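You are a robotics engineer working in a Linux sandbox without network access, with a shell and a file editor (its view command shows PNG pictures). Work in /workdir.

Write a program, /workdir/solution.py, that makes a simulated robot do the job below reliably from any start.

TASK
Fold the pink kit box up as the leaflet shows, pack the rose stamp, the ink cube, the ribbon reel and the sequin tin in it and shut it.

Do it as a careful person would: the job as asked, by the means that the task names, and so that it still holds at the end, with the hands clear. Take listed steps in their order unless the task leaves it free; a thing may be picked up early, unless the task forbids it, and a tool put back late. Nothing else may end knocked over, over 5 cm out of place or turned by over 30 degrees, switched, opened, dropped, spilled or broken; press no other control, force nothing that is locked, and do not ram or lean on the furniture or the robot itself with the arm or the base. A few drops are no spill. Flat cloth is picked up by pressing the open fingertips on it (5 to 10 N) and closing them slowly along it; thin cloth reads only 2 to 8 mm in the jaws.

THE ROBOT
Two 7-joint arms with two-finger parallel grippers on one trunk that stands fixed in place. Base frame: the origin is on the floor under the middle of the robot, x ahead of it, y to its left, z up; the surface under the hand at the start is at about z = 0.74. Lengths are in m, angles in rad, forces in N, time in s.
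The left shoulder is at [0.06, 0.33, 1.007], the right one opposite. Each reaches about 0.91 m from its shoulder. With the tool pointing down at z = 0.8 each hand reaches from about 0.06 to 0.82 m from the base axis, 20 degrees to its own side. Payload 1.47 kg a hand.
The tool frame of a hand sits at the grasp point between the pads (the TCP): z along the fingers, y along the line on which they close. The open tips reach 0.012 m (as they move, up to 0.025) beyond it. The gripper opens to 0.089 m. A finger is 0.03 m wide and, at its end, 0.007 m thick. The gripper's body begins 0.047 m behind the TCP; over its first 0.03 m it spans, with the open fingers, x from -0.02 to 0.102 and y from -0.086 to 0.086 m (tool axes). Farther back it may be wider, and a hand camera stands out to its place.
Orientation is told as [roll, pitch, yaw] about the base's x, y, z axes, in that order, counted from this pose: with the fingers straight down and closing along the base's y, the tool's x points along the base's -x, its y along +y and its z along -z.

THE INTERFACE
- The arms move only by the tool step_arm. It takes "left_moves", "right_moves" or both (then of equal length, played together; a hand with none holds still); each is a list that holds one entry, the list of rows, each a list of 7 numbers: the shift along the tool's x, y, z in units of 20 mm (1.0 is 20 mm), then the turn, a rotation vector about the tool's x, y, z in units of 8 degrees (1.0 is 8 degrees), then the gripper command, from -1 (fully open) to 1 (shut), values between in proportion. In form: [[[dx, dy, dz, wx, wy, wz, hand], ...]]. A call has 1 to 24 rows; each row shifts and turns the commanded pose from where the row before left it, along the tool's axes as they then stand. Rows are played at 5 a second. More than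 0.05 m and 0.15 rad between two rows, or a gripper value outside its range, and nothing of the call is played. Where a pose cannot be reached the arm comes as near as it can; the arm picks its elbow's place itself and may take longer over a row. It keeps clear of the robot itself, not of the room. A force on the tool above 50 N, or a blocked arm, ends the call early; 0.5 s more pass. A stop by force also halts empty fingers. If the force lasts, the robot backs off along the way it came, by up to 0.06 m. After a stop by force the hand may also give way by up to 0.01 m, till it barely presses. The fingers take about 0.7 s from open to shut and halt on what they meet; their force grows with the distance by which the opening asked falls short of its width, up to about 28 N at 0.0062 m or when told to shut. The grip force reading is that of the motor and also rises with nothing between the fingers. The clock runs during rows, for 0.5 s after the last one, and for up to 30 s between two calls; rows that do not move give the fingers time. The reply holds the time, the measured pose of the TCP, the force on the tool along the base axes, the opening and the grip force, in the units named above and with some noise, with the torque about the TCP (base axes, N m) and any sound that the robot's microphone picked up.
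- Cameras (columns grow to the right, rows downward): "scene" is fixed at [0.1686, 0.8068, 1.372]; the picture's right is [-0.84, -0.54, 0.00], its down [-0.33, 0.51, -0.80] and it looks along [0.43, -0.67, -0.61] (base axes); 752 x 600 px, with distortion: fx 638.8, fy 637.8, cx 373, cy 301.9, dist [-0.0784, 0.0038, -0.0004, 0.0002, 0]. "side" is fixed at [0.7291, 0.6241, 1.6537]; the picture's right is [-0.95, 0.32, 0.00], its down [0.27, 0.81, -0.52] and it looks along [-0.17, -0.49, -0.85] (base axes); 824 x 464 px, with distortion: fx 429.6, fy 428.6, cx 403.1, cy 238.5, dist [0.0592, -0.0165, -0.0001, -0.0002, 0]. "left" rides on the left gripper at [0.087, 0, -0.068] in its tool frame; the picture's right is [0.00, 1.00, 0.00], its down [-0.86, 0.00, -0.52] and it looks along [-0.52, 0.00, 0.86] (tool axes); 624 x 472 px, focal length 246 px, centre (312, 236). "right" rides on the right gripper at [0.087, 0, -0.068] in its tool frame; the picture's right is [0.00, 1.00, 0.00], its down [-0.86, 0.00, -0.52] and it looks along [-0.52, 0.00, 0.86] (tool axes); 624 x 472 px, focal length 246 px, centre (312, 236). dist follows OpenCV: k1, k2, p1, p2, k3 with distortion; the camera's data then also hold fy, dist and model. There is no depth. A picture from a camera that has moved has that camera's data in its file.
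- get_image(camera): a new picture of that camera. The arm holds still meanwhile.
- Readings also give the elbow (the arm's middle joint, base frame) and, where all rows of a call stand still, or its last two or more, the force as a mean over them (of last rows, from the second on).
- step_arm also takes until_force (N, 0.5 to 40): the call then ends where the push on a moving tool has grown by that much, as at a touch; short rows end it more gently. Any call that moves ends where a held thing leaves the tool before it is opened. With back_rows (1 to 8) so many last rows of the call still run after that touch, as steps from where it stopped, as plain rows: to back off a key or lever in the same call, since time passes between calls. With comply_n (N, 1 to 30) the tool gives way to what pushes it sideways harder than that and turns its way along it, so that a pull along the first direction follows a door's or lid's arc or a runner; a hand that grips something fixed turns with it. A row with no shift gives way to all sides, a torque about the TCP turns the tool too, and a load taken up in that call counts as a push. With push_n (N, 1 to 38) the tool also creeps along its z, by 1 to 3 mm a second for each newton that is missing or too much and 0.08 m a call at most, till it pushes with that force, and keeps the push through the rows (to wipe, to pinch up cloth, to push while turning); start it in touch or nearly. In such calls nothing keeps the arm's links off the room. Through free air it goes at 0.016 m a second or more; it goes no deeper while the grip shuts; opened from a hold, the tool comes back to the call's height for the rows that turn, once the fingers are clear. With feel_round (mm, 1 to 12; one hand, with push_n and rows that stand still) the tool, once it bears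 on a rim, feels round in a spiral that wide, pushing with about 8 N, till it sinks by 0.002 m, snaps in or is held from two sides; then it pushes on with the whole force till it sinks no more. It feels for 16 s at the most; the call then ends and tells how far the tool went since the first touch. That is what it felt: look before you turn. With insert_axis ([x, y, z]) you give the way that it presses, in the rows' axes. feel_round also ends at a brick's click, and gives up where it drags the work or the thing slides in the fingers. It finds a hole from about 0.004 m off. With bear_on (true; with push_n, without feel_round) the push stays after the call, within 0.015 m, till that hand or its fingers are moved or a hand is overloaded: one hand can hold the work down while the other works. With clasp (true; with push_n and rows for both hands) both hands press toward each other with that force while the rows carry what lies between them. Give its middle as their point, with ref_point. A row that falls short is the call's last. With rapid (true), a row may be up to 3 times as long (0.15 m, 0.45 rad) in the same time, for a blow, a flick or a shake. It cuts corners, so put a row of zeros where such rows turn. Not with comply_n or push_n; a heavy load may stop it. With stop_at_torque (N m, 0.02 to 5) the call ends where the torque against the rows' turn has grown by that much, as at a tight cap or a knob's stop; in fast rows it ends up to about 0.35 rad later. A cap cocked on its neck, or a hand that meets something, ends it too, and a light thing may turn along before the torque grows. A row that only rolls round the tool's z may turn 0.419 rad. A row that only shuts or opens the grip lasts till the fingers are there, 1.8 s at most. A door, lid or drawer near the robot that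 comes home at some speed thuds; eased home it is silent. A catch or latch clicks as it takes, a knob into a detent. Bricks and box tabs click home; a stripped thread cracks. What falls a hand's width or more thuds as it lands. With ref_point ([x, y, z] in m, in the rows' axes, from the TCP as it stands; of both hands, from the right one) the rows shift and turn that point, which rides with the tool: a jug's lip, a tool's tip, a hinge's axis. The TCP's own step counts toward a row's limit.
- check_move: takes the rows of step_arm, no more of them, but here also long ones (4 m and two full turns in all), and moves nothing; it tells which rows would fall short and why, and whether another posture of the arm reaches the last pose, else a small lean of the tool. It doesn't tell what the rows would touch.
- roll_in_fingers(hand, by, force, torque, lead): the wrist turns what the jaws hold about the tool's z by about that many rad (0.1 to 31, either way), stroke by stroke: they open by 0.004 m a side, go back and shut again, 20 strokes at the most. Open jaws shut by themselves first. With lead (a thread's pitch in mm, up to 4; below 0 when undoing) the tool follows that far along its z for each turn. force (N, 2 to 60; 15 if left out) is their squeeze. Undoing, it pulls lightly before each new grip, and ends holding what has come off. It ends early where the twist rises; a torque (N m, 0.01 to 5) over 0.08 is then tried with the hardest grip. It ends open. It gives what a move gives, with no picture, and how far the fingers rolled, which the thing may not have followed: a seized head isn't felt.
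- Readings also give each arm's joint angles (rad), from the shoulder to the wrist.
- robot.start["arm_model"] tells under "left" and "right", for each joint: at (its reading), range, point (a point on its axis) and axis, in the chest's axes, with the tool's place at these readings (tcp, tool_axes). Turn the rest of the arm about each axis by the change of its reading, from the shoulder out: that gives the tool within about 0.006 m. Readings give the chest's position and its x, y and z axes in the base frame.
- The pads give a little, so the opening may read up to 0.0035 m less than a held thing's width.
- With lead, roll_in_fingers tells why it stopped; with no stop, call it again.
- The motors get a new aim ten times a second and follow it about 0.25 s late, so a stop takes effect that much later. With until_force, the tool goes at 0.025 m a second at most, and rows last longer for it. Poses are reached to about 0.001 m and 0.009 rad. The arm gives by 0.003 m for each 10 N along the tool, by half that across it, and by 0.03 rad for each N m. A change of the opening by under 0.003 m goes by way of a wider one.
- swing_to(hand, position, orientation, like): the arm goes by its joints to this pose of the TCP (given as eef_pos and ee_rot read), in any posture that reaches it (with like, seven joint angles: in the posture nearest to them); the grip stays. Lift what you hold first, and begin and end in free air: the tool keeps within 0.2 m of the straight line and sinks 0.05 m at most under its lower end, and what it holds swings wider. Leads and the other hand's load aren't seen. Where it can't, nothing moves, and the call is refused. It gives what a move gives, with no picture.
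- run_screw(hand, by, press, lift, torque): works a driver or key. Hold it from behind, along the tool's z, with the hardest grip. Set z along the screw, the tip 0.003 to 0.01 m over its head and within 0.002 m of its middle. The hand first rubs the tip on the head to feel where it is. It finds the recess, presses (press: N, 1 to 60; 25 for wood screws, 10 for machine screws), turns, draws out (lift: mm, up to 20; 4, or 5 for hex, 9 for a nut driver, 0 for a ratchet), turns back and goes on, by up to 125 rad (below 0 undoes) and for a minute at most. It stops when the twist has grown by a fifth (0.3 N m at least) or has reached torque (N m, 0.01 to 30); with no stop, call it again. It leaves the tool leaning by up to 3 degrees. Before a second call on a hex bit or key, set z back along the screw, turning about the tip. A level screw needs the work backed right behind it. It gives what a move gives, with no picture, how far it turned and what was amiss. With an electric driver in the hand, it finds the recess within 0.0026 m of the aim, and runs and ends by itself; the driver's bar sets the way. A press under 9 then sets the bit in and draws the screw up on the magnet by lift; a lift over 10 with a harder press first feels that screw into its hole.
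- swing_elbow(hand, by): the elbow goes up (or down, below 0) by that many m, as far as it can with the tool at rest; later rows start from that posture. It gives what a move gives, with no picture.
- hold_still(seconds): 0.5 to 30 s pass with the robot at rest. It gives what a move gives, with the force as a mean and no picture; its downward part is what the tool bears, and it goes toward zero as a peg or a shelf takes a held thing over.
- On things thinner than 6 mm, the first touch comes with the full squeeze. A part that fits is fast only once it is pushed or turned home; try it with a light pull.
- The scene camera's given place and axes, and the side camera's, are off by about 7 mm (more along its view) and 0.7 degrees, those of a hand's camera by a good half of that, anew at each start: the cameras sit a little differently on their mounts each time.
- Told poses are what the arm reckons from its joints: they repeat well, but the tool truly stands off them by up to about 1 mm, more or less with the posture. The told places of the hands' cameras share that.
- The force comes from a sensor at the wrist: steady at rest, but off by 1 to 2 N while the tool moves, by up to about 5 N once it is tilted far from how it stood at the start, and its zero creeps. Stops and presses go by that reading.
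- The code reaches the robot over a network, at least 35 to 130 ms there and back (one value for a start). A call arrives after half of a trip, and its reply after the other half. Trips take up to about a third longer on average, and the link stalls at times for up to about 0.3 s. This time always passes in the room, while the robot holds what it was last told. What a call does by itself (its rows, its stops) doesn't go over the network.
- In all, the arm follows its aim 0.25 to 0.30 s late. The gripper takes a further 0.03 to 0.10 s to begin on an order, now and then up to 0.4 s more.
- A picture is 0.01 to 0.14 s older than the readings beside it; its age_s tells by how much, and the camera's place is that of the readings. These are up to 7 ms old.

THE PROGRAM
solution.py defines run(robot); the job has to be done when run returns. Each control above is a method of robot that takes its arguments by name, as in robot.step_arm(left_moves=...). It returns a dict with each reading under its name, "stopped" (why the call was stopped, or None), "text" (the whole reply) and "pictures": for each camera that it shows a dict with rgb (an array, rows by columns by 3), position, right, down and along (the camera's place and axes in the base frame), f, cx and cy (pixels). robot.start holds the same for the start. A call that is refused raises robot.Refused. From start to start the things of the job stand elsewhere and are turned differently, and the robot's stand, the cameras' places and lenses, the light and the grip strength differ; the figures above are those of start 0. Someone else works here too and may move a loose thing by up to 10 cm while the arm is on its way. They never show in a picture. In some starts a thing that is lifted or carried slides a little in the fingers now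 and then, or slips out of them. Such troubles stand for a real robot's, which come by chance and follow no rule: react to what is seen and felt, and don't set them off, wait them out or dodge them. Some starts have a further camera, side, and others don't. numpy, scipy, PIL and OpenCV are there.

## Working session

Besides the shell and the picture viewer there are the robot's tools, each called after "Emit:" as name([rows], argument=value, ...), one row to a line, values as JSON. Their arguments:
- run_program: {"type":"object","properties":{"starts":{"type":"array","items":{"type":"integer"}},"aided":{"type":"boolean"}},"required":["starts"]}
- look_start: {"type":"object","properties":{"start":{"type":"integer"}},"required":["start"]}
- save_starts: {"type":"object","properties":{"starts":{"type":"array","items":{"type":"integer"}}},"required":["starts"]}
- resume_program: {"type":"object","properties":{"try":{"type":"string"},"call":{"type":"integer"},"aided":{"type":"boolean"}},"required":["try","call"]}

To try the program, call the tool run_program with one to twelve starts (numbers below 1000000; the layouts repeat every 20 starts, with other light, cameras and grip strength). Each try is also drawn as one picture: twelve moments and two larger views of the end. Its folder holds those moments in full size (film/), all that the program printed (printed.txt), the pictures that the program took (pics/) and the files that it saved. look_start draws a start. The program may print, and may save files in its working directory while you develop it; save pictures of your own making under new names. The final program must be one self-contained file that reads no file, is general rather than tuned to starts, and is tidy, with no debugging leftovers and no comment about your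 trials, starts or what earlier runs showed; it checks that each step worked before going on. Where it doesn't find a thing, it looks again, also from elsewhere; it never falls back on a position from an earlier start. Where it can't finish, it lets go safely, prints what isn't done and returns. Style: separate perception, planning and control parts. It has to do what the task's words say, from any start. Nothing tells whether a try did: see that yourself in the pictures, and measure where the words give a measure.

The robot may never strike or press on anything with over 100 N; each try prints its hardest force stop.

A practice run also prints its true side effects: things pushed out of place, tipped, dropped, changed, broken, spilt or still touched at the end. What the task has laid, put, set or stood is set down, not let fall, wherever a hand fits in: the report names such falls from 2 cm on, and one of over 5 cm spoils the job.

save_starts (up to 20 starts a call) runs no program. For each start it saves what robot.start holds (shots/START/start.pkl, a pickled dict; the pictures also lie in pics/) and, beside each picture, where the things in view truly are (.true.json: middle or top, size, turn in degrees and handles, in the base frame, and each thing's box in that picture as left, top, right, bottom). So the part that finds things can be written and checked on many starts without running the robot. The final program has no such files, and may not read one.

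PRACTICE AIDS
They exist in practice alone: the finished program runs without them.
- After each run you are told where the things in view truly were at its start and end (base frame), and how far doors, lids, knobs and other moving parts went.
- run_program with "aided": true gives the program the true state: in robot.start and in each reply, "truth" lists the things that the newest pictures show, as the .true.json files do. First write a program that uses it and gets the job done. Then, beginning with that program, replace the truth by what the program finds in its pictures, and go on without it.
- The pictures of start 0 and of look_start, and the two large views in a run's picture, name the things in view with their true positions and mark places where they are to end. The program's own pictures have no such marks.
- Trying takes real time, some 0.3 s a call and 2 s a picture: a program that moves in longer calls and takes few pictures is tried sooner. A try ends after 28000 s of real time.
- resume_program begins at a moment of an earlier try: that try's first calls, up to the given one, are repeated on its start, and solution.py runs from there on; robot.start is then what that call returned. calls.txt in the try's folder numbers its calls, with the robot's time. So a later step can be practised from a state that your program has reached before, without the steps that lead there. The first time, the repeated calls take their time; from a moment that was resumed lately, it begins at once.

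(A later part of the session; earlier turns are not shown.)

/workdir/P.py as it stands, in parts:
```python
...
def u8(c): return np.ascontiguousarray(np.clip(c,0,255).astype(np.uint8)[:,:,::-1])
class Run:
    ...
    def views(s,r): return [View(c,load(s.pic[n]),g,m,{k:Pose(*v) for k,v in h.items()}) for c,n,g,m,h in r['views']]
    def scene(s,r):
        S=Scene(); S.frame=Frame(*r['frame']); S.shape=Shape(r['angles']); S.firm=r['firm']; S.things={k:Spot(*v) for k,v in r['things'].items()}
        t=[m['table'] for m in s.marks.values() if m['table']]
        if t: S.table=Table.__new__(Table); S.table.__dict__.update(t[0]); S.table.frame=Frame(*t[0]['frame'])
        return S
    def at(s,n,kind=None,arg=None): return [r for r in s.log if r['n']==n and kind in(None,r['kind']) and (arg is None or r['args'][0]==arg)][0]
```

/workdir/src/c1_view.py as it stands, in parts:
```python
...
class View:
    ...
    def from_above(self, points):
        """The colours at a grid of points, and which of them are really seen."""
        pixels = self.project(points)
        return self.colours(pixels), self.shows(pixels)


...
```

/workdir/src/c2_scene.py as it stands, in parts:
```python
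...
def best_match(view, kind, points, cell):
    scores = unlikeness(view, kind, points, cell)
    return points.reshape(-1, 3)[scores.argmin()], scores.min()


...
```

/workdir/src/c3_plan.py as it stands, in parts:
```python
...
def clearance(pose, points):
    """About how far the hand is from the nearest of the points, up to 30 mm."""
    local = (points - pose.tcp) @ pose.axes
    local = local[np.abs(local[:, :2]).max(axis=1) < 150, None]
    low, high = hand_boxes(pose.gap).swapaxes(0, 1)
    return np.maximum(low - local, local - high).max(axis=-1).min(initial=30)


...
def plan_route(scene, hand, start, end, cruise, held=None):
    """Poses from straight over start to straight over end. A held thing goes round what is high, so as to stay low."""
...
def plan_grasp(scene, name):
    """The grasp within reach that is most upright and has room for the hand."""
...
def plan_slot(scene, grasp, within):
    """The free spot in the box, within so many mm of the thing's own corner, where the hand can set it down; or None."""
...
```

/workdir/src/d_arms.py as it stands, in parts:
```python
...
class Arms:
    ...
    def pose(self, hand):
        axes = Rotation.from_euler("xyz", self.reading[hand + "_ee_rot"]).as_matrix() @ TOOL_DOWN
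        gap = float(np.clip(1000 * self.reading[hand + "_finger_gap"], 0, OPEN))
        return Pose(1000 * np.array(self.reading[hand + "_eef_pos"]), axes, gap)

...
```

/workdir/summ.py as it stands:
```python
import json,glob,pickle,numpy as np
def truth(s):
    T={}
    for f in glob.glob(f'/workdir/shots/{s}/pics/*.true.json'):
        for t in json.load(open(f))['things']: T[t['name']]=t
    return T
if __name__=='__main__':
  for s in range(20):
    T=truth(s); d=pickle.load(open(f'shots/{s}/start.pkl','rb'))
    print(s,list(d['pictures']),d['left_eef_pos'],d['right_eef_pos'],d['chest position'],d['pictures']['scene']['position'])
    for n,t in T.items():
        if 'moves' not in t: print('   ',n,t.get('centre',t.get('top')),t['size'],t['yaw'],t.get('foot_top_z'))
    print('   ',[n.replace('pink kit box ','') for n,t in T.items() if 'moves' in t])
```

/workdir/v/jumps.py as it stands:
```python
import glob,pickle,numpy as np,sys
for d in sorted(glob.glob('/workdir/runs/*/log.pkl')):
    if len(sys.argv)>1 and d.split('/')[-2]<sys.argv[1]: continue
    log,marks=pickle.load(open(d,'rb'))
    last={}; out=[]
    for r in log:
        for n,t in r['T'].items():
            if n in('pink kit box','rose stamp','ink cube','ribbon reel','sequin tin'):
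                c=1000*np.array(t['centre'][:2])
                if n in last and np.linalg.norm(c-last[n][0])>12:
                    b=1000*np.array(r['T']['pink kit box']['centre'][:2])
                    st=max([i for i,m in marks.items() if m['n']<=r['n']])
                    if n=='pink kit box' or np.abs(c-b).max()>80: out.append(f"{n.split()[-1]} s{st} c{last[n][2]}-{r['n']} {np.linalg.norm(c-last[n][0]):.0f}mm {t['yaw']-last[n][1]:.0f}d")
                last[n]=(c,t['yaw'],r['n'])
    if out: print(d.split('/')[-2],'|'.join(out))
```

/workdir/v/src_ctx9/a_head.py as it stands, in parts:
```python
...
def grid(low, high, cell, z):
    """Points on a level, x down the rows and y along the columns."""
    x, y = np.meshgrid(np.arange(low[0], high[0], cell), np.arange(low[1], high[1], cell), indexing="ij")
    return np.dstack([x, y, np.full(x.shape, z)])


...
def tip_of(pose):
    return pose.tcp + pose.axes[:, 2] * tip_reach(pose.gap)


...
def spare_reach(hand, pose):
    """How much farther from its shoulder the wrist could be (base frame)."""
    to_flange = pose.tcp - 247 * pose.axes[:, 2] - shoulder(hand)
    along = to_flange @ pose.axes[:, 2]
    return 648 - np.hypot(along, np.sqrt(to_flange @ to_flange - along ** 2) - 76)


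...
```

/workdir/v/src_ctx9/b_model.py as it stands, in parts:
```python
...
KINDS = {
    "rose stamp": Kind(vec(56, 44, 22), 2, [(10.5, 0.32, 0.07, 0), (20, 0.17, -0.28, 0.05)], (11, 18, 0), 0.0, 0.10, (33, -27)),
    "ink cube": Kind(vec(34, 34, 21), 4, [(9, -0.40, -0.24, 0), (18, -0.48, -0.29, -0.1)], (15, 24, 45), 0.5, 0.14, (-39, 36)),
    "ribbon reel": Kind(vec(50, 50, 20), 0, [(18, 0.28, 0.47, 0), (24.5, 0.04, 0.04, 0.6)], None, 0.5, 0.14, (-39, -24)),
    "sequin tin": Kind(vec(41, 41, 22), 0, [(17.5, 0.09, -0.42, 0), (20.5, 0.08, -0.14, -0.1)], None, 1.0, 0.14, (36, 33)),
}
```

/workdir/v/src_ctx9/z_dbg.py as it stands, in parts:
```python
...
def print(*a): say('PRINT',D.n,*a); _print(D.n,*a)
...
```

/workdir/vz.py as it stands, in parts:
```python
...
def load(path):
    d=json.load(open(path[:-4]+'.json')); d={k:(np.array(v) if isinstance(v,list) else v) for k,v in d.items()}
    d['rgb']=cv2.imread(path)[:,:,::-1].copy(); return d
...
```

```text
truly, at the start (base frame, m): pink kit box middle [0.523, -0.061, 0.741], turned -13.0 degrees; rose stamp middle [0.699, -0.32, 0.751], turned -107.0 degrees; pink kit box inside top [0.523, -0.059, 0.743], turned -13.0 degrees; ink cube middle [0.546, 0.396, 0.75], turned 174.0 degrees; ribbon reel middle [0.475, -0.37, 0.75], turned -87.0 degrees; sequin tin middle [0.473, 0.327, 0.751], turned -17.0 degrees; pink kit box left front ear middle [0.39, -0.148, 0.741], turned to -0.0 degrees (shut 90.0, open 0.0); pink kit box front wall middle [0.496, -0.173, 0.741], turned to -0.0 degrees (shut 90.0, open 0.0); pink kit box wall top middle [0.49, -0.201, 0.741], turned to -0.0 degrees (shut 90.0, open 0.0); pink kit box inner wall middle [0.483, -0.229, 0.741], turned to -0.0 degrees (shut 90.0, open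 0.0); pink kit box left lid wing middle [0.477, 0.183, 0.741], turned to 0.0 degrees (shut 90.0, open 0.0); pink kit box left side middle [0.416, -0.036, 0.741], turned to 0.0 degrees (shut 90.0, open 0.0); pink kit box left back ear middle [0.442, 0.075, 0.741], turned to 0.0 degrees (shut 90.0, open 0.0); pink kit box lid middle [0.573, 0.157, 0.741], turned to 0.0 degrees (shut 90.0, open 0.0); pink kit box right front ear middle [0.603, -0.198, 0.741], turned to -0.0 degrees (shut 90.0, open 0.0); pink kit box lid flap middle [0.597, 0.259, 0.741], turned to 0.0 degrees (shut 90.0, open 0.0)
truly, at the end (base frame, m): pink kit box middle [0.444, -0.065, 0.741], turned 0.0 degrees; rose stamp middle [0.477, -0.094, 0.754], turned -179.0 degrees; pink kit box inside top [0.444, -0.063, 0.743], turned 0.0 degrees; ink cube middle [0.406, -0.03, 0.753], turned -179.0 degrees; ribbon reel middle [0.406, -0.091, 0.753], turned -86.0 degrees; sequin tin middle [0.478, -0.033, 0.754], turned -17.0 degrees; pink kit box wall top middle [0.445, -0.151, 0.793], turned to 83.8 degrees (shut 90.0, open 0.0); pink kit box front wall middle [0.445, -0.154, 0.767], turned to 89.5 degrees (shut 90.0, open 0.0); pink kit box lid flap middle [0.445, -0.143, 0.772], turned to 88.3 degrees (shut 90.0, open 0.0); pink kit box inner wall middle [0.445, -0.147, 0.768], turned to 95.4 degrees (shut 90.0, open 0.0); pink kit box left front ear middle [0.39, -0.151, 0.767], turned to 89.6 degrees (shut 90.0, open 0.0); pink kit box right front ear middle [0.5, -0.15, 0.767], turned to 89.6 degrees (shut 90.0, open 0.0); wild rose die middle [0.504, 0.543, 0.776], turned -65.0 degrees; pink kit box lid middle [0.444, -0.058, 0.793], turned to 91.5 degrees (shut 90.0, open 0.0); heart die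 middle [0.579, 0.545, 0.776], turned -117.0 degrees; pink kit box right lid wing middle [0.523, -0.061, 0.773], turned to 93.2 degrees (shut 90.0, open 0.0)
truly, parts that move: pink kit box left front ear turns from 90 (shut) to 0 (open) degrees: -0 at the start, -35.6 to 158.5 on the way, 89.6 at the end; pink kit box front wall turns from 90 (shut) to 0 (open) degrees: -0 at the start, -0.1 to 90.8 on the way, 89.5 at the end; pink kit box wall top turns from 90 (shut) to 0 (open) degrees: -0 at the start, -0.8 to 94.4 on the way, 83.8 at the end; pink kit box inner wall turns from 90 (shut) to 0 (open) degrees: -0 at the start, -0 to 99.9 on the way, 95.4 at the end; pink kit box left lid wing turns from 90 (shut) to 0 (open) degrees: 0 at the start, 0 to 150.9 on the way, 90.1 at the end; pink kit box left side turns from 90 (shut) to 0 (open) degrees: 0 at the start, 0 to 148.5 on the way, 89.2 at the end; pink kit box left back ear turns from 90 (shut) to 0 (open) degrees: 0 at the start, -35.5 to 159.5 on the way, 89.5 at the end; pink kit box lid turns from 90 (shut) to 0 (open) degrees: 0 at the start, -0.4 to 91.5 on the way, 91.5 at the end
78 Could not bring the blank to the table's edge: the sequin tin is not in the jaws
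513 DONE t 941

start 118: the program ran to its end; ended at 958 s after 521 calls; force stops 0; side effects: none; picture: runs/063_start118/film.png
truly, at the start (base frame, m): pink kit box middle [0.65, -0.005, 0.741], turned 23.0 degrees; rose stamp middle [0.516, -0.282, 0.751], turned 89.0 degrees; pink kit box inside top [0.649, -0.004, 0.743], turned 23.0 degrees; ink cube middle [0.536, 0.461, 0.75], turned 1.0 degrees; ribbon reel middle [0.665, -0.283, 0.75], turned 167.0 degrees; sequin tin middle [0.647, 0.465, 0.751], turned 98.0 degrees; pink kit box left side middle [0.549, -0.048, 0.741], turned to 0.0 degrees (shut 90.0, open 0.0); pink kit box left front ear middle [0.594, -0.154, 0.741], turned to -0.0 degrees (shut 90.0, open 0.0); pink kit box left lid wing middle [0.47, 0.166, 0.741], turned to 0.0 degrees (shut 90.0, open 0.0); pink kit box left back ear middle [0.504, 0.058, 0.741], turned to 0.0 degrees (shut 90.0, open 0.0); pink kit box lid flap middle [0.522, 0.298, 0.741], turned to 0.0 degrees (shut 90.0, open 0.0); pink kit box lid middle [0.563, 0.201, 0.741], turned to 0.0 degrees (shut 90.0, open 0.0); pink kit box front wall middle [0.694, -0.111, 0.741], turned to -0.0 degrees (shut 90.0, open 0.0); pink kit box back wall middle [0.605, 0.101, 0.741], turned to -0.0 degrees (shut 90.0, open 0.0); pink kit box right lid wing middle [0.653, 0.243, 0.741], turned to 0.0 degrees (shut 90.0, open 0.0); pink kit box wall top middle [0.706, -0.138, 0.741], turned to -0.0 degrees (shut 90.0, open 0.0)
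truly, at the end (base frame, m): pink kit box middle [0.546, -0.016, 0.741], turned 0.0 degrees; rose stamp middle [0.58, -0.045, 0.754], turned 0.0 degrees; pink kit box inside top [0.546, -0.014, 0.743], turned 0.0 degrees; ink cube middle [0.5, 0.02, 0.753], turned 1.0 degrees; ribbon reel middle [0.506, -0.043, 0.753], turned 168.0 degrees; sequin tin middle [0.582, 0.02, 0.754], turned 98.0 degrees; pink kit box wall top middle [0.546, -0.102, 0.793], turned to 87.0 degrees (shut 90.0, open 0.0); pink kit box front wall middle [0.546, -0.105, 0.767], turned to 89.4 degrees (shut 90.0, open 0.0); pink kit box inner wall middle [0.546, -0.098, 0.768], turned to 92.3 degrees (shut 90.0, open 0.0); pink kit box lid flap middle [0.546, -0.094, 0.772], turned to 88.4 degrees (shut 90.0, open 0.0); pink kit box right front ear middle [0.601, -0.102, 0.767], turned to 89.6 degrees (shut 90.0, open 0.0); pink kit box left front ear middle [0.491, -0.102, 0.767], turned to 89.6 degrees (shut 90.0, open 0.0); pink kit box back wall middle [0.545, 0.074, 0.767], turned to 88.5 degrees (shut 90.0, open 0.0); pink kit box right back ear middle [0.601, 0.07, 0.767], turned to 89.5 degrees (shut 90.0, open 0.0); pink kit box left back ear middle [0.489, 0.07, 0.767], turned to 89.5 degrees (shut 90.0, open 0.0); pink kit box lid middle [0.546, -0.01, 0.793], turned to 91.4 degrees (shut 90.0, open 0.0)
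truly, parts that move: pink kit box left side turns from 90 (shut) to 0 (open) degrees: 0 at the start, 0 to 146.7 on the way, 89.2 at the end; pink kit box left front ear turns from 90 (shut) to 0 (open) degrees: -0 at the start, -27.9 to 159.5 on the way, 89.6 at the end; pink kit box left lid wing turns from 90 (shut) to 0 (open) degrees: 0 at the start, 0 to 150.9 on the way, 90.2 at the end; pink kit box left back ear turns from 90 (shut) to 0 (open) degrees: 0 at the start, -27.9 to 160.1 on the way, 89.5 at the end; pink kit box lid flap turns from 90 (shut) to 0 (open) degrees: 0 at the start, 0 to 114.9 on the way, 88.4 at the end; pink kit box lid turns from 90 (shut) to 0 (open) degrees: 0 at the start, -0.4 to 91.7 on the way, 91.4 at the end; pink kit box front wall turns from 90 (shut) to 0 (open) degrees: -0 at the start, -0.1 to 90.9 on the way, 89.4 at the end; pink kit box back wall turns from 90 (shut) to 0 (open) degrees: -0 at the start, -0.2 to 90.5 on the way, 88.5 at the end
521 DONE t 958

start 119: the program ran to its end; ended at 956 s after 540 calls; force stops 0; side effects: none; picture: runs/063_start119/film.png
truly, at the start (base frame, m): pink kit box middle [0.566, -0.111, 0.741], turned 1.0 degrees; rose stamp middle [0.4, -0.274, 0.751], turned 93.0 degrees; pink kit box inside top [0.566, -0.109, 0.743], turned 1.0 degrees; ink cube middle [0.594, 0.285, 0.75], turned -11.0 degrees; ribbon reel middle [0.51, -0.376, 0.75], turned 25.0 degrees; sequin tin middle [0.699, 0.372, 0.751], turned 43.0 degrees; pink kit box inner wall middle [0.568, -0.283, 0.741], turned to -0.0 degrees (shut 90.0, open 0.0); pink kit box left front ear middle [0.458, -0.227, 0.741], turned to -0.0 degrees (shut 90.0, open 0.0); pink kit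 box wall top middle [0.568, -0.255, 0.741], turned to -0.0 degrees (shut 90.0, open 0.0); pink kit box front wall middle [0.567, -0.226, 0.741], turned to -0.0 degrees (shut 90.0, open 0.0); pink kit box left lid wing middle [0.464, 0.116, 0.741], turned to 0.0 degrees (shut 90.0, open 0.0); pink kit box left side middle [0.456, -0.112, 0.741], turned to 0.0 degrees (shut 90.0, open 0.0); pink kit box right front ear middle [0.677, -0.225, 0.741], turned to -0.0 degrees (shut 90.0, open 0.0); pink kit box left back ear middle [0.455, 0.002, 0.741], turned to 0.0 degrees (shut 90.0, open 0.0); pink kit box lid middle [0.564, 0.113, 0.741], turned to 0.0 degrees (shut 90.0, open 0.0); pink kit box right side middle [0.676, -0.11, 0.741], turned to 0.0 degrees (shut 90.0, open 0.0)
truly, at the end (base frame, m): pink kit box middle [0.442, -0.08, 0.741], turned 0.0 degrees; rose stamp middle [0.474, -0.109, 0.754], turned 180.0 degrees; pink kit box inside top [0.442, -0.078, 0.743], turned 0.0 degrees; ink cube middle [0.399, -0.042, 0.753], turned -90.0 degrees; ribbon reel middle [0.404, -0.105, 0.753], turned 25.0 degrees; sequin tin middle [0.478, -0.047, 0.754], turned 44.0 degrees; pink kit box left side middle [0.358, -0.079, 0.767], turned to 89.7 degrees (shut 90.0, open 0.0); pink kit box wall top middle [0.441, -0.166, 0.793], turned to 86.3 degrees (shut 90.0, open 0.0); pink kit box left front ear middle [0.386, -0.165, 0.767], turned to 89.6 degrees (shut 90.0, open 0.0); pink kit box inner wall middle [0.441, -0.162, 0.768], turned to 92.9 degrees (shut 90.0, open 0.0); pink kit box front wall middle [0.441, -0.169, 0.767], turned to 89.4 degrees (shut 90.0, open 0.0); pink kit box lid flap middle [0.444, 0.189, 0.894], turned to 39.7 degrees (shut 90.0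, open 0.0); pink kit box left back ear middle [0.387, 0.009, 0.767], turned to 85.6 degrees (shut 90.0, open 0.0); pink kit box right front ear middle [0.496, -0.166, 0.768], turned to 89.6 degrees (shut 90.0, open 0.0); pink kit box back wall middle [0.443, 0.03, 0.757], turned to 37.4 degrees (shut 90.0, open 0.0); pink kit box right side middle [0.526, -0.08, 0.767], turned to 89.0 degrees (shut 90.0, open 0.0)
truly, parts that move: pink kit box inner wall turns from 90 (shut) to 0 (open) degrees: -0 at the start, -0 to 99.6 on the way, 92.9 at the end; pink kit box left front ear turns from 90 (shut) to 0 (open) degrees: -0 at the start, -40.1 to 155.6 on the way, 89.6 at the end; pink kit box wall top turns from 90 (shut) to 0 (open) degrees: -0 at the start, -0.8 to 97.1 on the way, 86.3 at the end; pink kit box front wall turns from 90 (shut) to 0 (open) degrees: -0 at the start, -0.1 to 90.9 on the way, 89.4 at the end; pink kit box left lid wing turns from 90 (shut) to 0 (open) degrees: 0 at the start, 0 to 154.5 on the way, 92.4 at the end; pink kit box left side turns from 90 (shut) to 0 (open) degrees: 0 at the start, 0 to 149.5 on the way, 89.7 at the end; pink kit box right front ear turns from 90 (shut) to 0 (open) degrees: -0 at the start, -27.9 to 157.7 on the way, 89.6 at the end; pink kit box left back ear turns from 90 (shut) to 0 (open) degrees: 0 at the start, -40 to 160 on the way, 85.6 at the end
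474 Could not see all four things in the box: the sequin tin is not in it
507 Could not see all four things in the box: the sequin tin is not in it
540 Could not see all four things in the box: the sequin tin is not in it
540 GAVE UP see all four things in the box
```

```bash
cd /workdir
sed -n '/^STEP 17 /,/^STEP 19 /p' runs/063_start107/log.txt | grep -v -E 'look_around|travel_both/travel' | cut -c1-150
```

```text
STEP 17 pack the sequin tin call 518 t 883
SPOT 528 sequin tin 758.5,304.5 err 2.5,1.5 0
 529 pack/move_thing l 214.3,385.7,41.0 g63.5/0 F-0.9,-0.1,0.4  
 530 pack/move_thing l 213.8,385.3,12.0 g63.5/0 F-0.7,-0.4,0.6  
 531 move_thing/grip l 214.5,386.2,8.7 g40.0/27 F-0.9,-0.2,1.0  
 532 move_thing/carry l 215.7,146.8,106.5 g40.0/27 F-0.3,0.2,0.4  
 533 move_thing/carry l 214.0,52.5,24.8 g40.0/28 F-0.7,-0.1,0.8  
  [533] left hand out of reach, approached as far as the arm can: row 9 (row 9: the arm is stretched; short by 0.007 m and 0.0 rad)
 534 set_down/touch l 214.0,52.8,19.9 g40.0/28 F-0.4,0.1,0.3  
 535 set_down/touch l 214.0,52.9,8.5 g40.0/28 F-0.8,0.2,1.1  
 536 set_down/grip l 213.8,53.0,9.4 g47.6/0 F-1.2,0.1,0.5  
PRINT 536 Could not pack the sequin tin: a pose was out of reach
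 537 let_go/lift l 212.1,53.5,89.8 g47.6/0 F-0.5,-0.1,1.3  
  [537] left hand out of reach, approached as far as the arm can: row 3 (row 3: the arm is stretched; short by 0.023 m and 0.0 rad)
FIT 567 543.7,-79.3,-0.3 q0.98 err -0.3,0.7,-0.3 
SPOT 567 rose stamp 576.2,-106.8 err 0.2,1.2 -4
SPOT 567 ink cube 504.2,-42.7 err 0.2,0.3 -0
SPOT 567 ribbon reel 505.6,-106.0 err -0.4,-1.0 0
SPOT 567 sequin tin no
SPOT 567 sequin tin 567.0,-105.5 err -188.0,-75.5 0
STEP 18 see all four things in the box call 567 t 968
FIT 575 544.1,-81.8,-0.1 q1.00 err 0.1,-1.8,-0.1 
SPOT 575 rose stamp 576.2,-106.8 err 0.2,1.2 -2
SPOT 575 ink cube 506.2,-43.7 err 2.2,-0.7 -0
SPOT 575 ribbon reel 505.6,-106.0 err -0.4,-1.0 0
SPOT 575 sequin tin 586.5,-107.5 err -168.5,-77.5 0
STEP 19 shut the lid call 575 t 982
```

View /workdir/runs/063_start107/film.png

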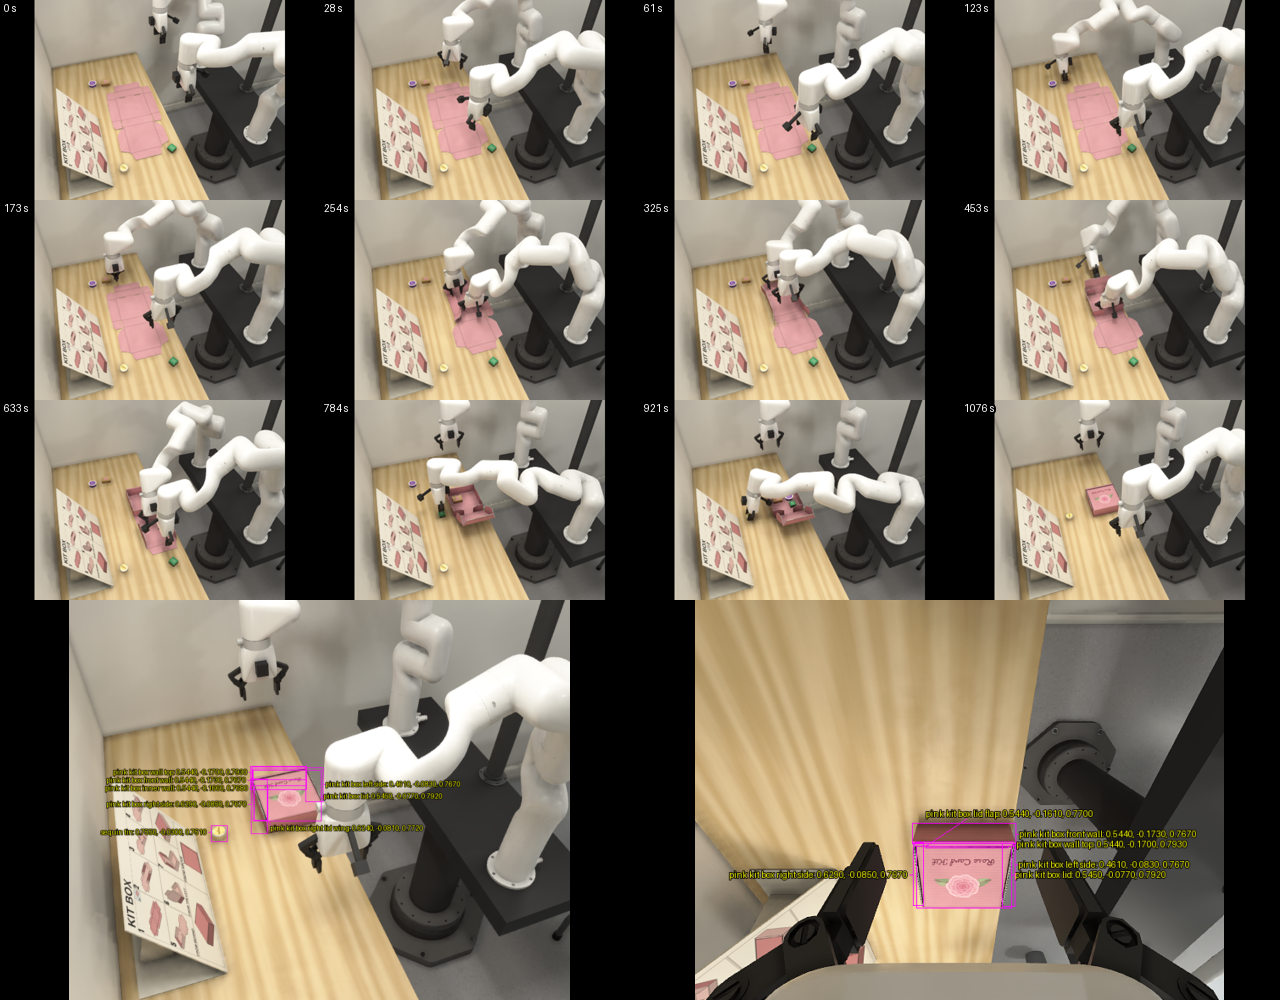

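```bash
cd /workdir && cat > v/tin.py <<'E'
from P import *
name='sequin tin'; k=KINDS[name]; ims=[]
for d in sorted(glob.glob('/workdir/runs/063*/log.pkl')+glob.glob('/workdir/runs/059*/log.pkl')):
    R=Run(d.split('/')[-2]); n0=R.marks.get(18,{}).get('n'); 
    if not n0: continue
    rs=[r for r in R.log if r['kind']=='spot' and r['args'][0]==name and r['n']>=n0 and len(r['views'])<=2][:2]
    for r in rs:
        t=r['T'][name]; c=1000*np.array(t['centre']); top=c+k.size[2]/2*Z
        V=R.views(r); sc=[best_match(v,k,grid(top-40,top+40,2.,top[2]),2.) for v in V]
        i=int(np.argmin([np.linalg.norm(v.eye-top) for v in V]))
        im=u8(V[i].from_above(grid(top-40,top+40,0.5,top[2]))[0][:160,:160]*1.3)
        cv2.putText(im,f"{d.split('/')[-2][9:]} {sc[i][1]:.3f} {np.linalg.norm(sc[i][0]-top):.0f}",(2,14),0,0.45,(255,255,255)); ims.append(im)
ims+=[ims[0]*0]*(-len(ims)%8)
cv2.imwrite('v/a.png',np.vstack([np.hstack(ims[i:i+8]) for i in range(0,len(ims),8)]))
E
./py v/tin.py
```

```text
(no output)
```

View /workdir/v/a.png

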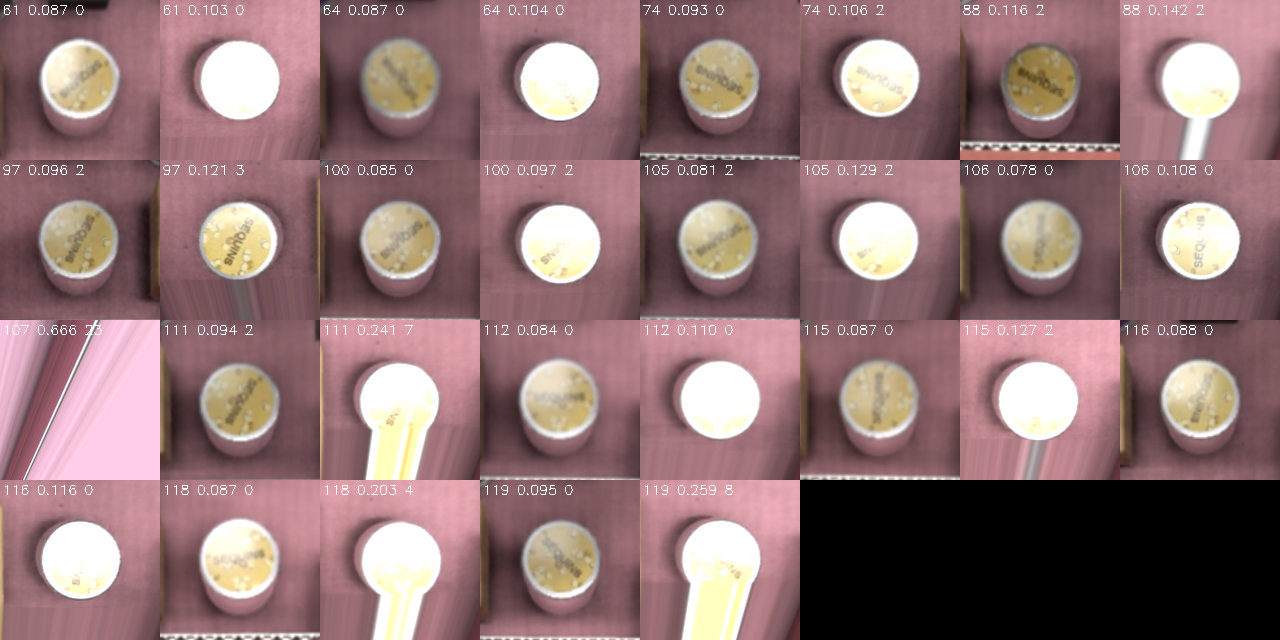

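```bash
cd /workdir && cat > v/routes.py <<'E'
from P import *
for d in sorted(glob.glob('/workdir/runs/063*/log.pkl')+glob.glob('/workdir/runs/059*/log.pkl')):
    R=Run(d.split('/')[-2]); out=[]
    for i,name in enumerate(KINDS):
        m=R.marks.get(14+i)
        if not m: continue
        S=R.scene(m); t0=time.time()
        g=plan_grasp(S,name); sp=plan_slot(S,g,14)
        if not sp: out.append('aside'); continue
        p=plan_route(S,g.hand,g.pose._replace(gap=0),g.at(sp,0),24,g)
        z=np.array([tip_of(q)[2]-S.height for q in p])
        out.append(f"{name.split()[1]} z{z.max():.0f} n{len(p)}/{(z>56).sum()} r{min(spare_reach(g.hand,q) for q in p):.0f} c{min(clearance(q,S.table.tall) for q in p):.0f} t{time.time()-t0:.0f}")
    if out: print(d.split('/')[-2][9:],' | '.join(out))
E
./py v/routes.py; grep -h "out of reach" runs/063*/log.txt | grep -v PRINT | cut -c1-170
```

```text
61 stamp z70 n25/7 r121 c30 t1 | cube z72 n38/11 r22 c7 t1 | reel z69 n17/7 r96 c30 t1 | tin z71 n32/11 r18 c5 t1
64 stamp z71 n15/5 r252 c30 t1 | cube z72 n42/6 r130 c15 t1 | reel z69 n20/7 r200 c30 t1 | tin z71 n40/5 r135 c16 t1
74 stamp z70 n27/7 r104 c30 t1 | cube z72 n33/5 r39 c12 t1 | reel z69 n17/6 r226 c30 t2 | tin z71 n37/5 r41 c11 t1
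88 stamp z70 n32/7 r71 c25 t1 | cube z72 n30/5 r107 c19 t1 | reel z69 n18/6 r342 c30 t1 | tin z76 n47/7 r87 c14 t2
97 stamp z71 n34/6 r73 c16 t1 | cube z72 n28/5 r90 c10 t1 | reel z70 n39/5 r75 c15 t1 | tin z71 n20/6 r172 c30 t1
100 stamp z70 n22/6 r66 c30 t1 | cube z72 n43/6 r58 c12 t1 | reel z69 n21/7 r73 c30 t2 | tin z71 n32/6 r62 c12 t1
105 stamp z71 n26/8 r161 c30 t1 | cube z72 n43/6 r92 c8 t1 | reel z69 n28/6 r27 c30 t1 | tin z71 n26/5 r113 c23 t1
106 stamp z70 n23/7 r255 c30 t1 | cube z72 n38/7 r61 c28 t2 | reel z75 n31/5 r29 c13 t1 | tin z71 n33/5 r77 c-5 t1
107 stamp z71 n15/6 r66 c30 t1 | cube z72 n38/5 r-8 c18 t1 | reel z82 n26/6 r24 c30 t1 | tin z123 n32/23 r-3 c15 t2
111 stamp z70 n28/8 r287 c30 t1 | cube z72 n38/11 r116 c19 t1 | reel z69 n31/6 r57 c30 t1 | tin z71 n28/11 r115 c19 t1
112 stamp z71 n29/9 r46 c30 t1 | cube z72 n39/15 r0 c15 t1 | reel z69 n16/7 r220 c30 t1 | tin z71 n31/12 r-8 c1 t1
115 stamp z71 n30/8 r111 c15 t1 | cube z72 n29/5 r104 c19 t1 | reel z69 n16/7 r262 c30 t2 | tin z71 n28/5 r108 c20 t1
116 stamp z71 n25/10 r81 c30 t1 | cube z72 n33/5 r85 c-1 t1 | reel z69 n16/6 r300 c30 t1 | tin z71 n33/5 r86 c-1 t1
118 stamp z70 n28/8 r129 c30 t1 | cube z72 n38/5 r18 c14 t1 | reel z69 n16/7 r115 c30 t1 | tin z71 n30/8 r22 c13 t1
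119 stamp z70 n19/6 r252 c30 t1 | cube z72 n39/7 r54 c30 t1 | reel z69 n16/6 r271 c30 t1 | tin z71 n32/5 r76 c8 t1
  [189] right hand out of reach, approached as far as the arm can: row 1 (row 1: the arm would meet the robot's body; short by 0.005 m and 0.0 rad)
  [272] right hand out of reach, approached as far as the arm can: row 1 (row 1: the arm would meet the robot's body; short by 0.024 m and 0.0 rad)
  [452] left hand out of reach, approached as far as the arm can: row 8 (row 8: the arm is stretched; short by 0.009 m and 0.0 rad)
  [456] left hand out of reach, approached as far as the arm can: row 3 (row 3: the arm is stretched; short by 0.018 m and 0.0 rad)
  [533] left hand out of reach, approached as far as the arm can: row 9 (row 9: the arm is stretched; short by 0.007 m and 0.0 rad)
  [537] left hand out of reach, approached as far as the arm can: row 3 (row 3: the arm is stretched; short by 0.023 m and 0.0 rad)
  [419] left hand out of reach, approached as far as the arm can: row 4 (row 4: the arm is stretched; short by 0.003 m and 0.0 rad)
  [423] left hand out of reach, approached as far as the arm can: row 3 (row 3: the arm is stretched; short by 0.027 m and 0.0 rad)
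  [501] left hand out of reach, approached as far as the arm can: row 14 (row 14: the arm is stretched; short by 0.011 m and 0.0 rad)
  [505] left hand out of reach, approached as far as the arm can: row 2 (row 2: the arm is stretched; short by 0.023 m and 0.0 rad)
```

```bash
cd /workdir && ./lg 063_start102 6 7 | head -24; grep -E '^(18[0-9]) ' runs/063_start102/elbow.txt | sed -E 's/ l .* r / r /'; ./lg 063_start105 6 7 | head -16;  grep -E '^(18[5-9]|19[0-5]) ' runs/063_start105/elbow.txt | sed -E 's/ l .* r / r /'; ./py - <<'E'
import pickle,numpy as np
m=pickle.load(open('/workdir/shots/0/start.pkl','rb'))['arm_model']['right']; print(np.round(m['range'],2).tolist())
E
```

```text
STEP 6 fold the near front ear in call 175 t 331
F180 q0.99 err -0.7,0.0,-0.2 
F187 q0.90 err -1.0,-0.9,-0.1 
  [189] right hand out of reach, approached as far as the arm can: row 1 (row 1: the arm would meet the robot's body; short by 0.005 m and 0
PRINT 189 Could not fold the near front ear in: a pose was out of reach
  [191] stopped in row 8 (left hand): the held thing left the tool; the commanded pose is now the measured one
F214 q0.99 err -1.1,-0.6,-0.2 
MEASURE 214 near front ear 2.0 true -22.7
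SPOT 214 rose stamp 368.5,-420.0 err 1.5,-2.0 0
SPOT 214 ink cube 623.0,265.0 err 1.0,-2.0 -3
SPOT 214 ribbon reel 700.5,-310.5 err 0.5,0.5 0
SPOT 214 sequin tin 449.5,343.0 err -1.5,0.0 0
F220 q0.99 err -0.8,-0.6,-0.2 
F226 q0.93 err -0.2,-0.6,-0.2 
 229 fold_ear r -85.5,-63.5,7.1 g20.4/1 F-0.2,0.0,0.0 b390,-66,-7 LS=92 LFE=23
  [229] stopped in row 16 (right hand): the held thing left the tool; the commanded pose is now the measured one
 230 fold_ear r -83.6,-63.5,6.7 g22.8/5 F-10.8,-7.3,1.4 b390,-67,-7 
 231 fold_ear r -74.0,-124.6,10.0 g60.0/0 F-0.2,0.6,-0.2  
F234 q0.88 err -0.3,-0.2,0.5 
MEASURE 234 near front ear 24.0 true 23.5
PRINT 234 Could not fold the near front ear in: the near front ear is bent by only 24 degrees
  [235] stopped in row 7 (left hand): the held thing left the tool; the commanded pose is now the measured one
F257 q0.98 err -1.0,-0.2,-0.1 
MEASURE 257 near front ear 24.0 true 23.6
181 step_arm r 391.3,-192.5,861.6 yaw 91 el 26.0,-268.0,1296.1 q -0.5,-0.3,0.9,2.6,0.3,0.8,1.7
182 step_arm r 391.1,-192.5,861.7 yaw 91 el 26.0,-268.0,1296.1 q -0.5,-0.3,0.9,2.6,0.3,0.8,1.7
183 step_arm r 390.9,-192.4,861.8 yaw 91 el 26.0,-268.0,1296.1 q -0.5,-0.3,0.9,2.6,0.3,0.8,1.7
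184 step_arm r 391.0,-192.4,861.7 yaw 91 el 26.0,-268.0,1296.1 q -0.5,-0.3,0.9,2.6,0.3,0.8,1.7
185 step_arm r 391.6,-192.7,861.9 yaw 91 el 27.0,-268.9,1296.0 q -0.5,-0.3,0.9,2.6,0.3,0.8,1.7
188 step_arm r 238.8,-234.0,783.9 yaw 91 el -72.0,-342.2,1274.0 q 0.2,-0.6,0.4,3.2,0.4,0.6,1.8
189 step_arm r 238.8,-233.5,774.4 yaw 91 el -53.1,-336.9,1282.0 q 0.3,-0.5,0.4,3.2,0.4,0.5,1.8
STEP 6 fold the near front ear in call 177 t 328
F182 q0.96 err 0.2,-0.6,0.4 
F189 q0.90 err 0.1,-0.4,0.3 
 192 fold_ear r -77.3,-57.9,9.8 g20.5/0 F-0.4,0.2,0.1  LS=90 LFE=2
 193 fold_ear r -74.5,-124.2,9.9 g59.7/0 F-0.5,0.4,0.2  RS=86
F197 q0.79 err 0.3,-0.1,0.3 
MEASURE 197 near front ear 2.0 true 1.8
PRINT 197 Could not fold the near front ear in: the near front ear is bent by only 2 degrees
  [198] stopped in row 8 (left hand): the held thing left the tool; the commanded pose is now the measured one
F225 q0.99 err 0.0,-0.1,0.4 
MEASURE 225 near front ear 2.0 true 1.8
SPOT 225 rose stamp 608.0,-456.0 err -1.0,-2.0 0
SPOT 225 ink cube 381.0,344.0 err 0.0,-1.0 -0
SPOT 225 ribbon reel 754.0,-272.5 err 2.0,0.5 0
SPOT 225 sequin tin 517.0,324.0 err 1.0,-1.0 0
F231 q0.98 err 0.3,-0.3,0.4 
185 step_arm r 392.3,-191.9,862.0 yaw 90 el 27.0,-268.2,1296.1 q -0.5,-0.3,0.9,2.6,0.3,0.8,1.7
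186 step_arm r 392.3,-191.9,861.9 yaw 90 el 27.0,-268.2,1296.1 q -0.5,-0.3,0.9,2.6,0.3,0.8,1.7
187 step_arm r 393.1,-192.5,862.0 yaw 90 el 27.9,-268.2,1296.0 q -0.5,-0.3,0.9,2.6,0.3,0.8,1.7
190 step_arm r 241.4,-230.1,830.5 yaw 90 el -147.8,-309.2,1219.0 q 0.0,-0.9,0.6,3.1,0.6,1.0,1.7
191 step_arm r 240.6,-231.6,771.3 yaw 90 el -45.0,-333.9,1286.0 q 0.3,-0.5,0.4,3.2,0.4,0.5,1.8
192 step_arm r 316.2,-140.8,774.8 yaw 90 el 76.8,-299.2,1303.0 q 0.0,-0.1,0.6,2.8,0.1,0.4,2.1
193 step_arm r 319.3,-207.1,770.8 yaw 90 el 57.9,-304.9,1304.0 q 0.0,-0.2,0.5,2.9,0.2,0.4,1.9
194 step_arm r 393.2,-192.4,862.7 yaw 90 el 42.9,-306.0,1303.1 q -0.1,-0.2,0.4,2.6,0.1,0.8,1.8
195 step_arm r 392.9,-192.4,862.4 yaw 90 el 42.9,-306.0,1303.1 q -0.1,-0.2,0.4,2.6,0.1,0.8,1.8
[[-3.05, 3.05], [-2.02, 2.06], [-3.05, 3.05], [-0.05, 3.16], [-3.05, 3.05], [-1.66, 3.11], [-3.05, 3.05]]
```

```bash
cd /workdir && ./py v/jumps.py 063 | cut -c1-260; f() { awk -v a=$2 -v b=$3 '{n=$1; if($1=="SPOT"||$1=="FIT"||$1=="PRINT") n=$2; gsub(/[\[\]]/,"",n); if(n+0>=a && n+0<=b) print}' runs/$1/log.txt | grep -v look_around | cut -c1-130; }; f 063_start105 436 442; f 063_start106 423 425; f 063_start116 73 78
```

```text
063_start100 stamp s1 c83-93 82mm 8d|stamp s1 c98-107 26mm -1d|box s2 c123-135 73mm 1d
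063_start102 tin s1 c77-86 40mm 0d|box s2 c95-104 104mm 12d|box s6 c226-234 14mm -8d
063_start105 cube s1 c77-86 211mm 0d|box s2 c95-104 59mm 25d|cube s15 c434-474 426mm 0d
063_start106 stamp s1 c81-90 101mm -2d|box s2 c100-110 110mm -14d|reel s16 c413-425 89mm -4d
063_start107 stamp s1 c88-97 29mm 1d|cube s1 c110-119 75mm 0d|box s2 c130-140 70mm 3d|cube s15 c447-481 401mm -26d|tin s18 c528-567 333mm -46d
063_start111 stamp s1 c74-83 26mm 2d|cube s1 c92-101 146mm -1d|box s1 c112-121 156mm -3d
063_start112 reel s1 c82-88 53mm 1d|reel s1 c92-101 101mm 0d|box s2 c114-124 97mm -10d|cube s15 c414-451 388mm 0d|tin s17 c496-534 423mm 0d
063_start115 reel s1 c90-99 55mm -1d|box s2 c116-129 58mm 16d
063_start116 tin s1 c74-99 76mm -1d|tin s1 c107-116 78mm 0d|box s2 c125-134 82mm 14d
063_start118 stamp s1 c93-102 62mm -2d|box s2 c117-127 109mm -22d
063_start119 stamp s1 c76-85 146mm 61d|cube s1 c94-103 26mm 0d|box s2 c112-121 130mm 0d
 436 pack/move_thing l -18.1,431.8,6.0 g56.2/0 F-0.3,0.2,0.3  
 437 move_thing/grip l -18.1,431.9,3.2 g33.8/22 F-0.2,0.1,0.1  
 438 move_thing/carry l 20.5,431.5,22.4 g33.8/21 F-0.4,0.1,-0.3  
 439 move_thing/carry l 175.3,167.6,23.1 g33.8/21 F-0.3,-0.0,-0.1  
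 440 move_thing/carry l 110.9,38.8,70.3 g0.0/18 F-0.8,0.1,0.2  
  [440] stopped in row 14 (left hand): the held thing left the tool; the commanded pose is now the measured one
 441 set_down/grip l 111.8,37.9,70.1 g8.0/0 F-0.5,-0.0,0.2  
PRINT 441 Could not pack the ink cube: stopped in row 14 (left hand): the held thing left the tool; the commanded pose is now the 
 442 let_go/grip l 111.8,37.9,70.5 g35.0/0 F-0.4,-0.0,0.2  
 423 travel_both/travel r 335.3,-261.6,55.4 g71.6/0 F0.0,0.0,0.2  
 424 travel_both/travel r 335.1,-261.9,55.3 g71.6/0 F0.2,-0.2,-0.2  
SPOT 425 ribbon reel no
PRINT 425 Could not pack the ribbon reel: the ribbon reel is not where it was
 73 travel_both/travel r -14.9,-268.8,230.3 g88.8/0 F0.0,-0.1,-0.1  
SPOT 74 sequin tin 474.5,326.5 err 1.5,-0.5 0
 75 place_blank/move_thing l -133.9,366.3,36.2 g63.2/0 F-0.3,-0.1,0.3  
 76 place_blank/move_thing l -133.5,366.6,7.7 g62.8/0 F0.1,-0.1,-0.1  
 77 move_thing/grip l -133.4,366.4,3.8 g0.0/17 F0.0,-0.2,0.0  
 78 set_down/grip l -133.4,366.4,3.3 g8.0/0 F0.2,-0.3,0.1  
PRINT 78 Could not bring the blank to the table's edge: the sequin tin is not in the jaws
```

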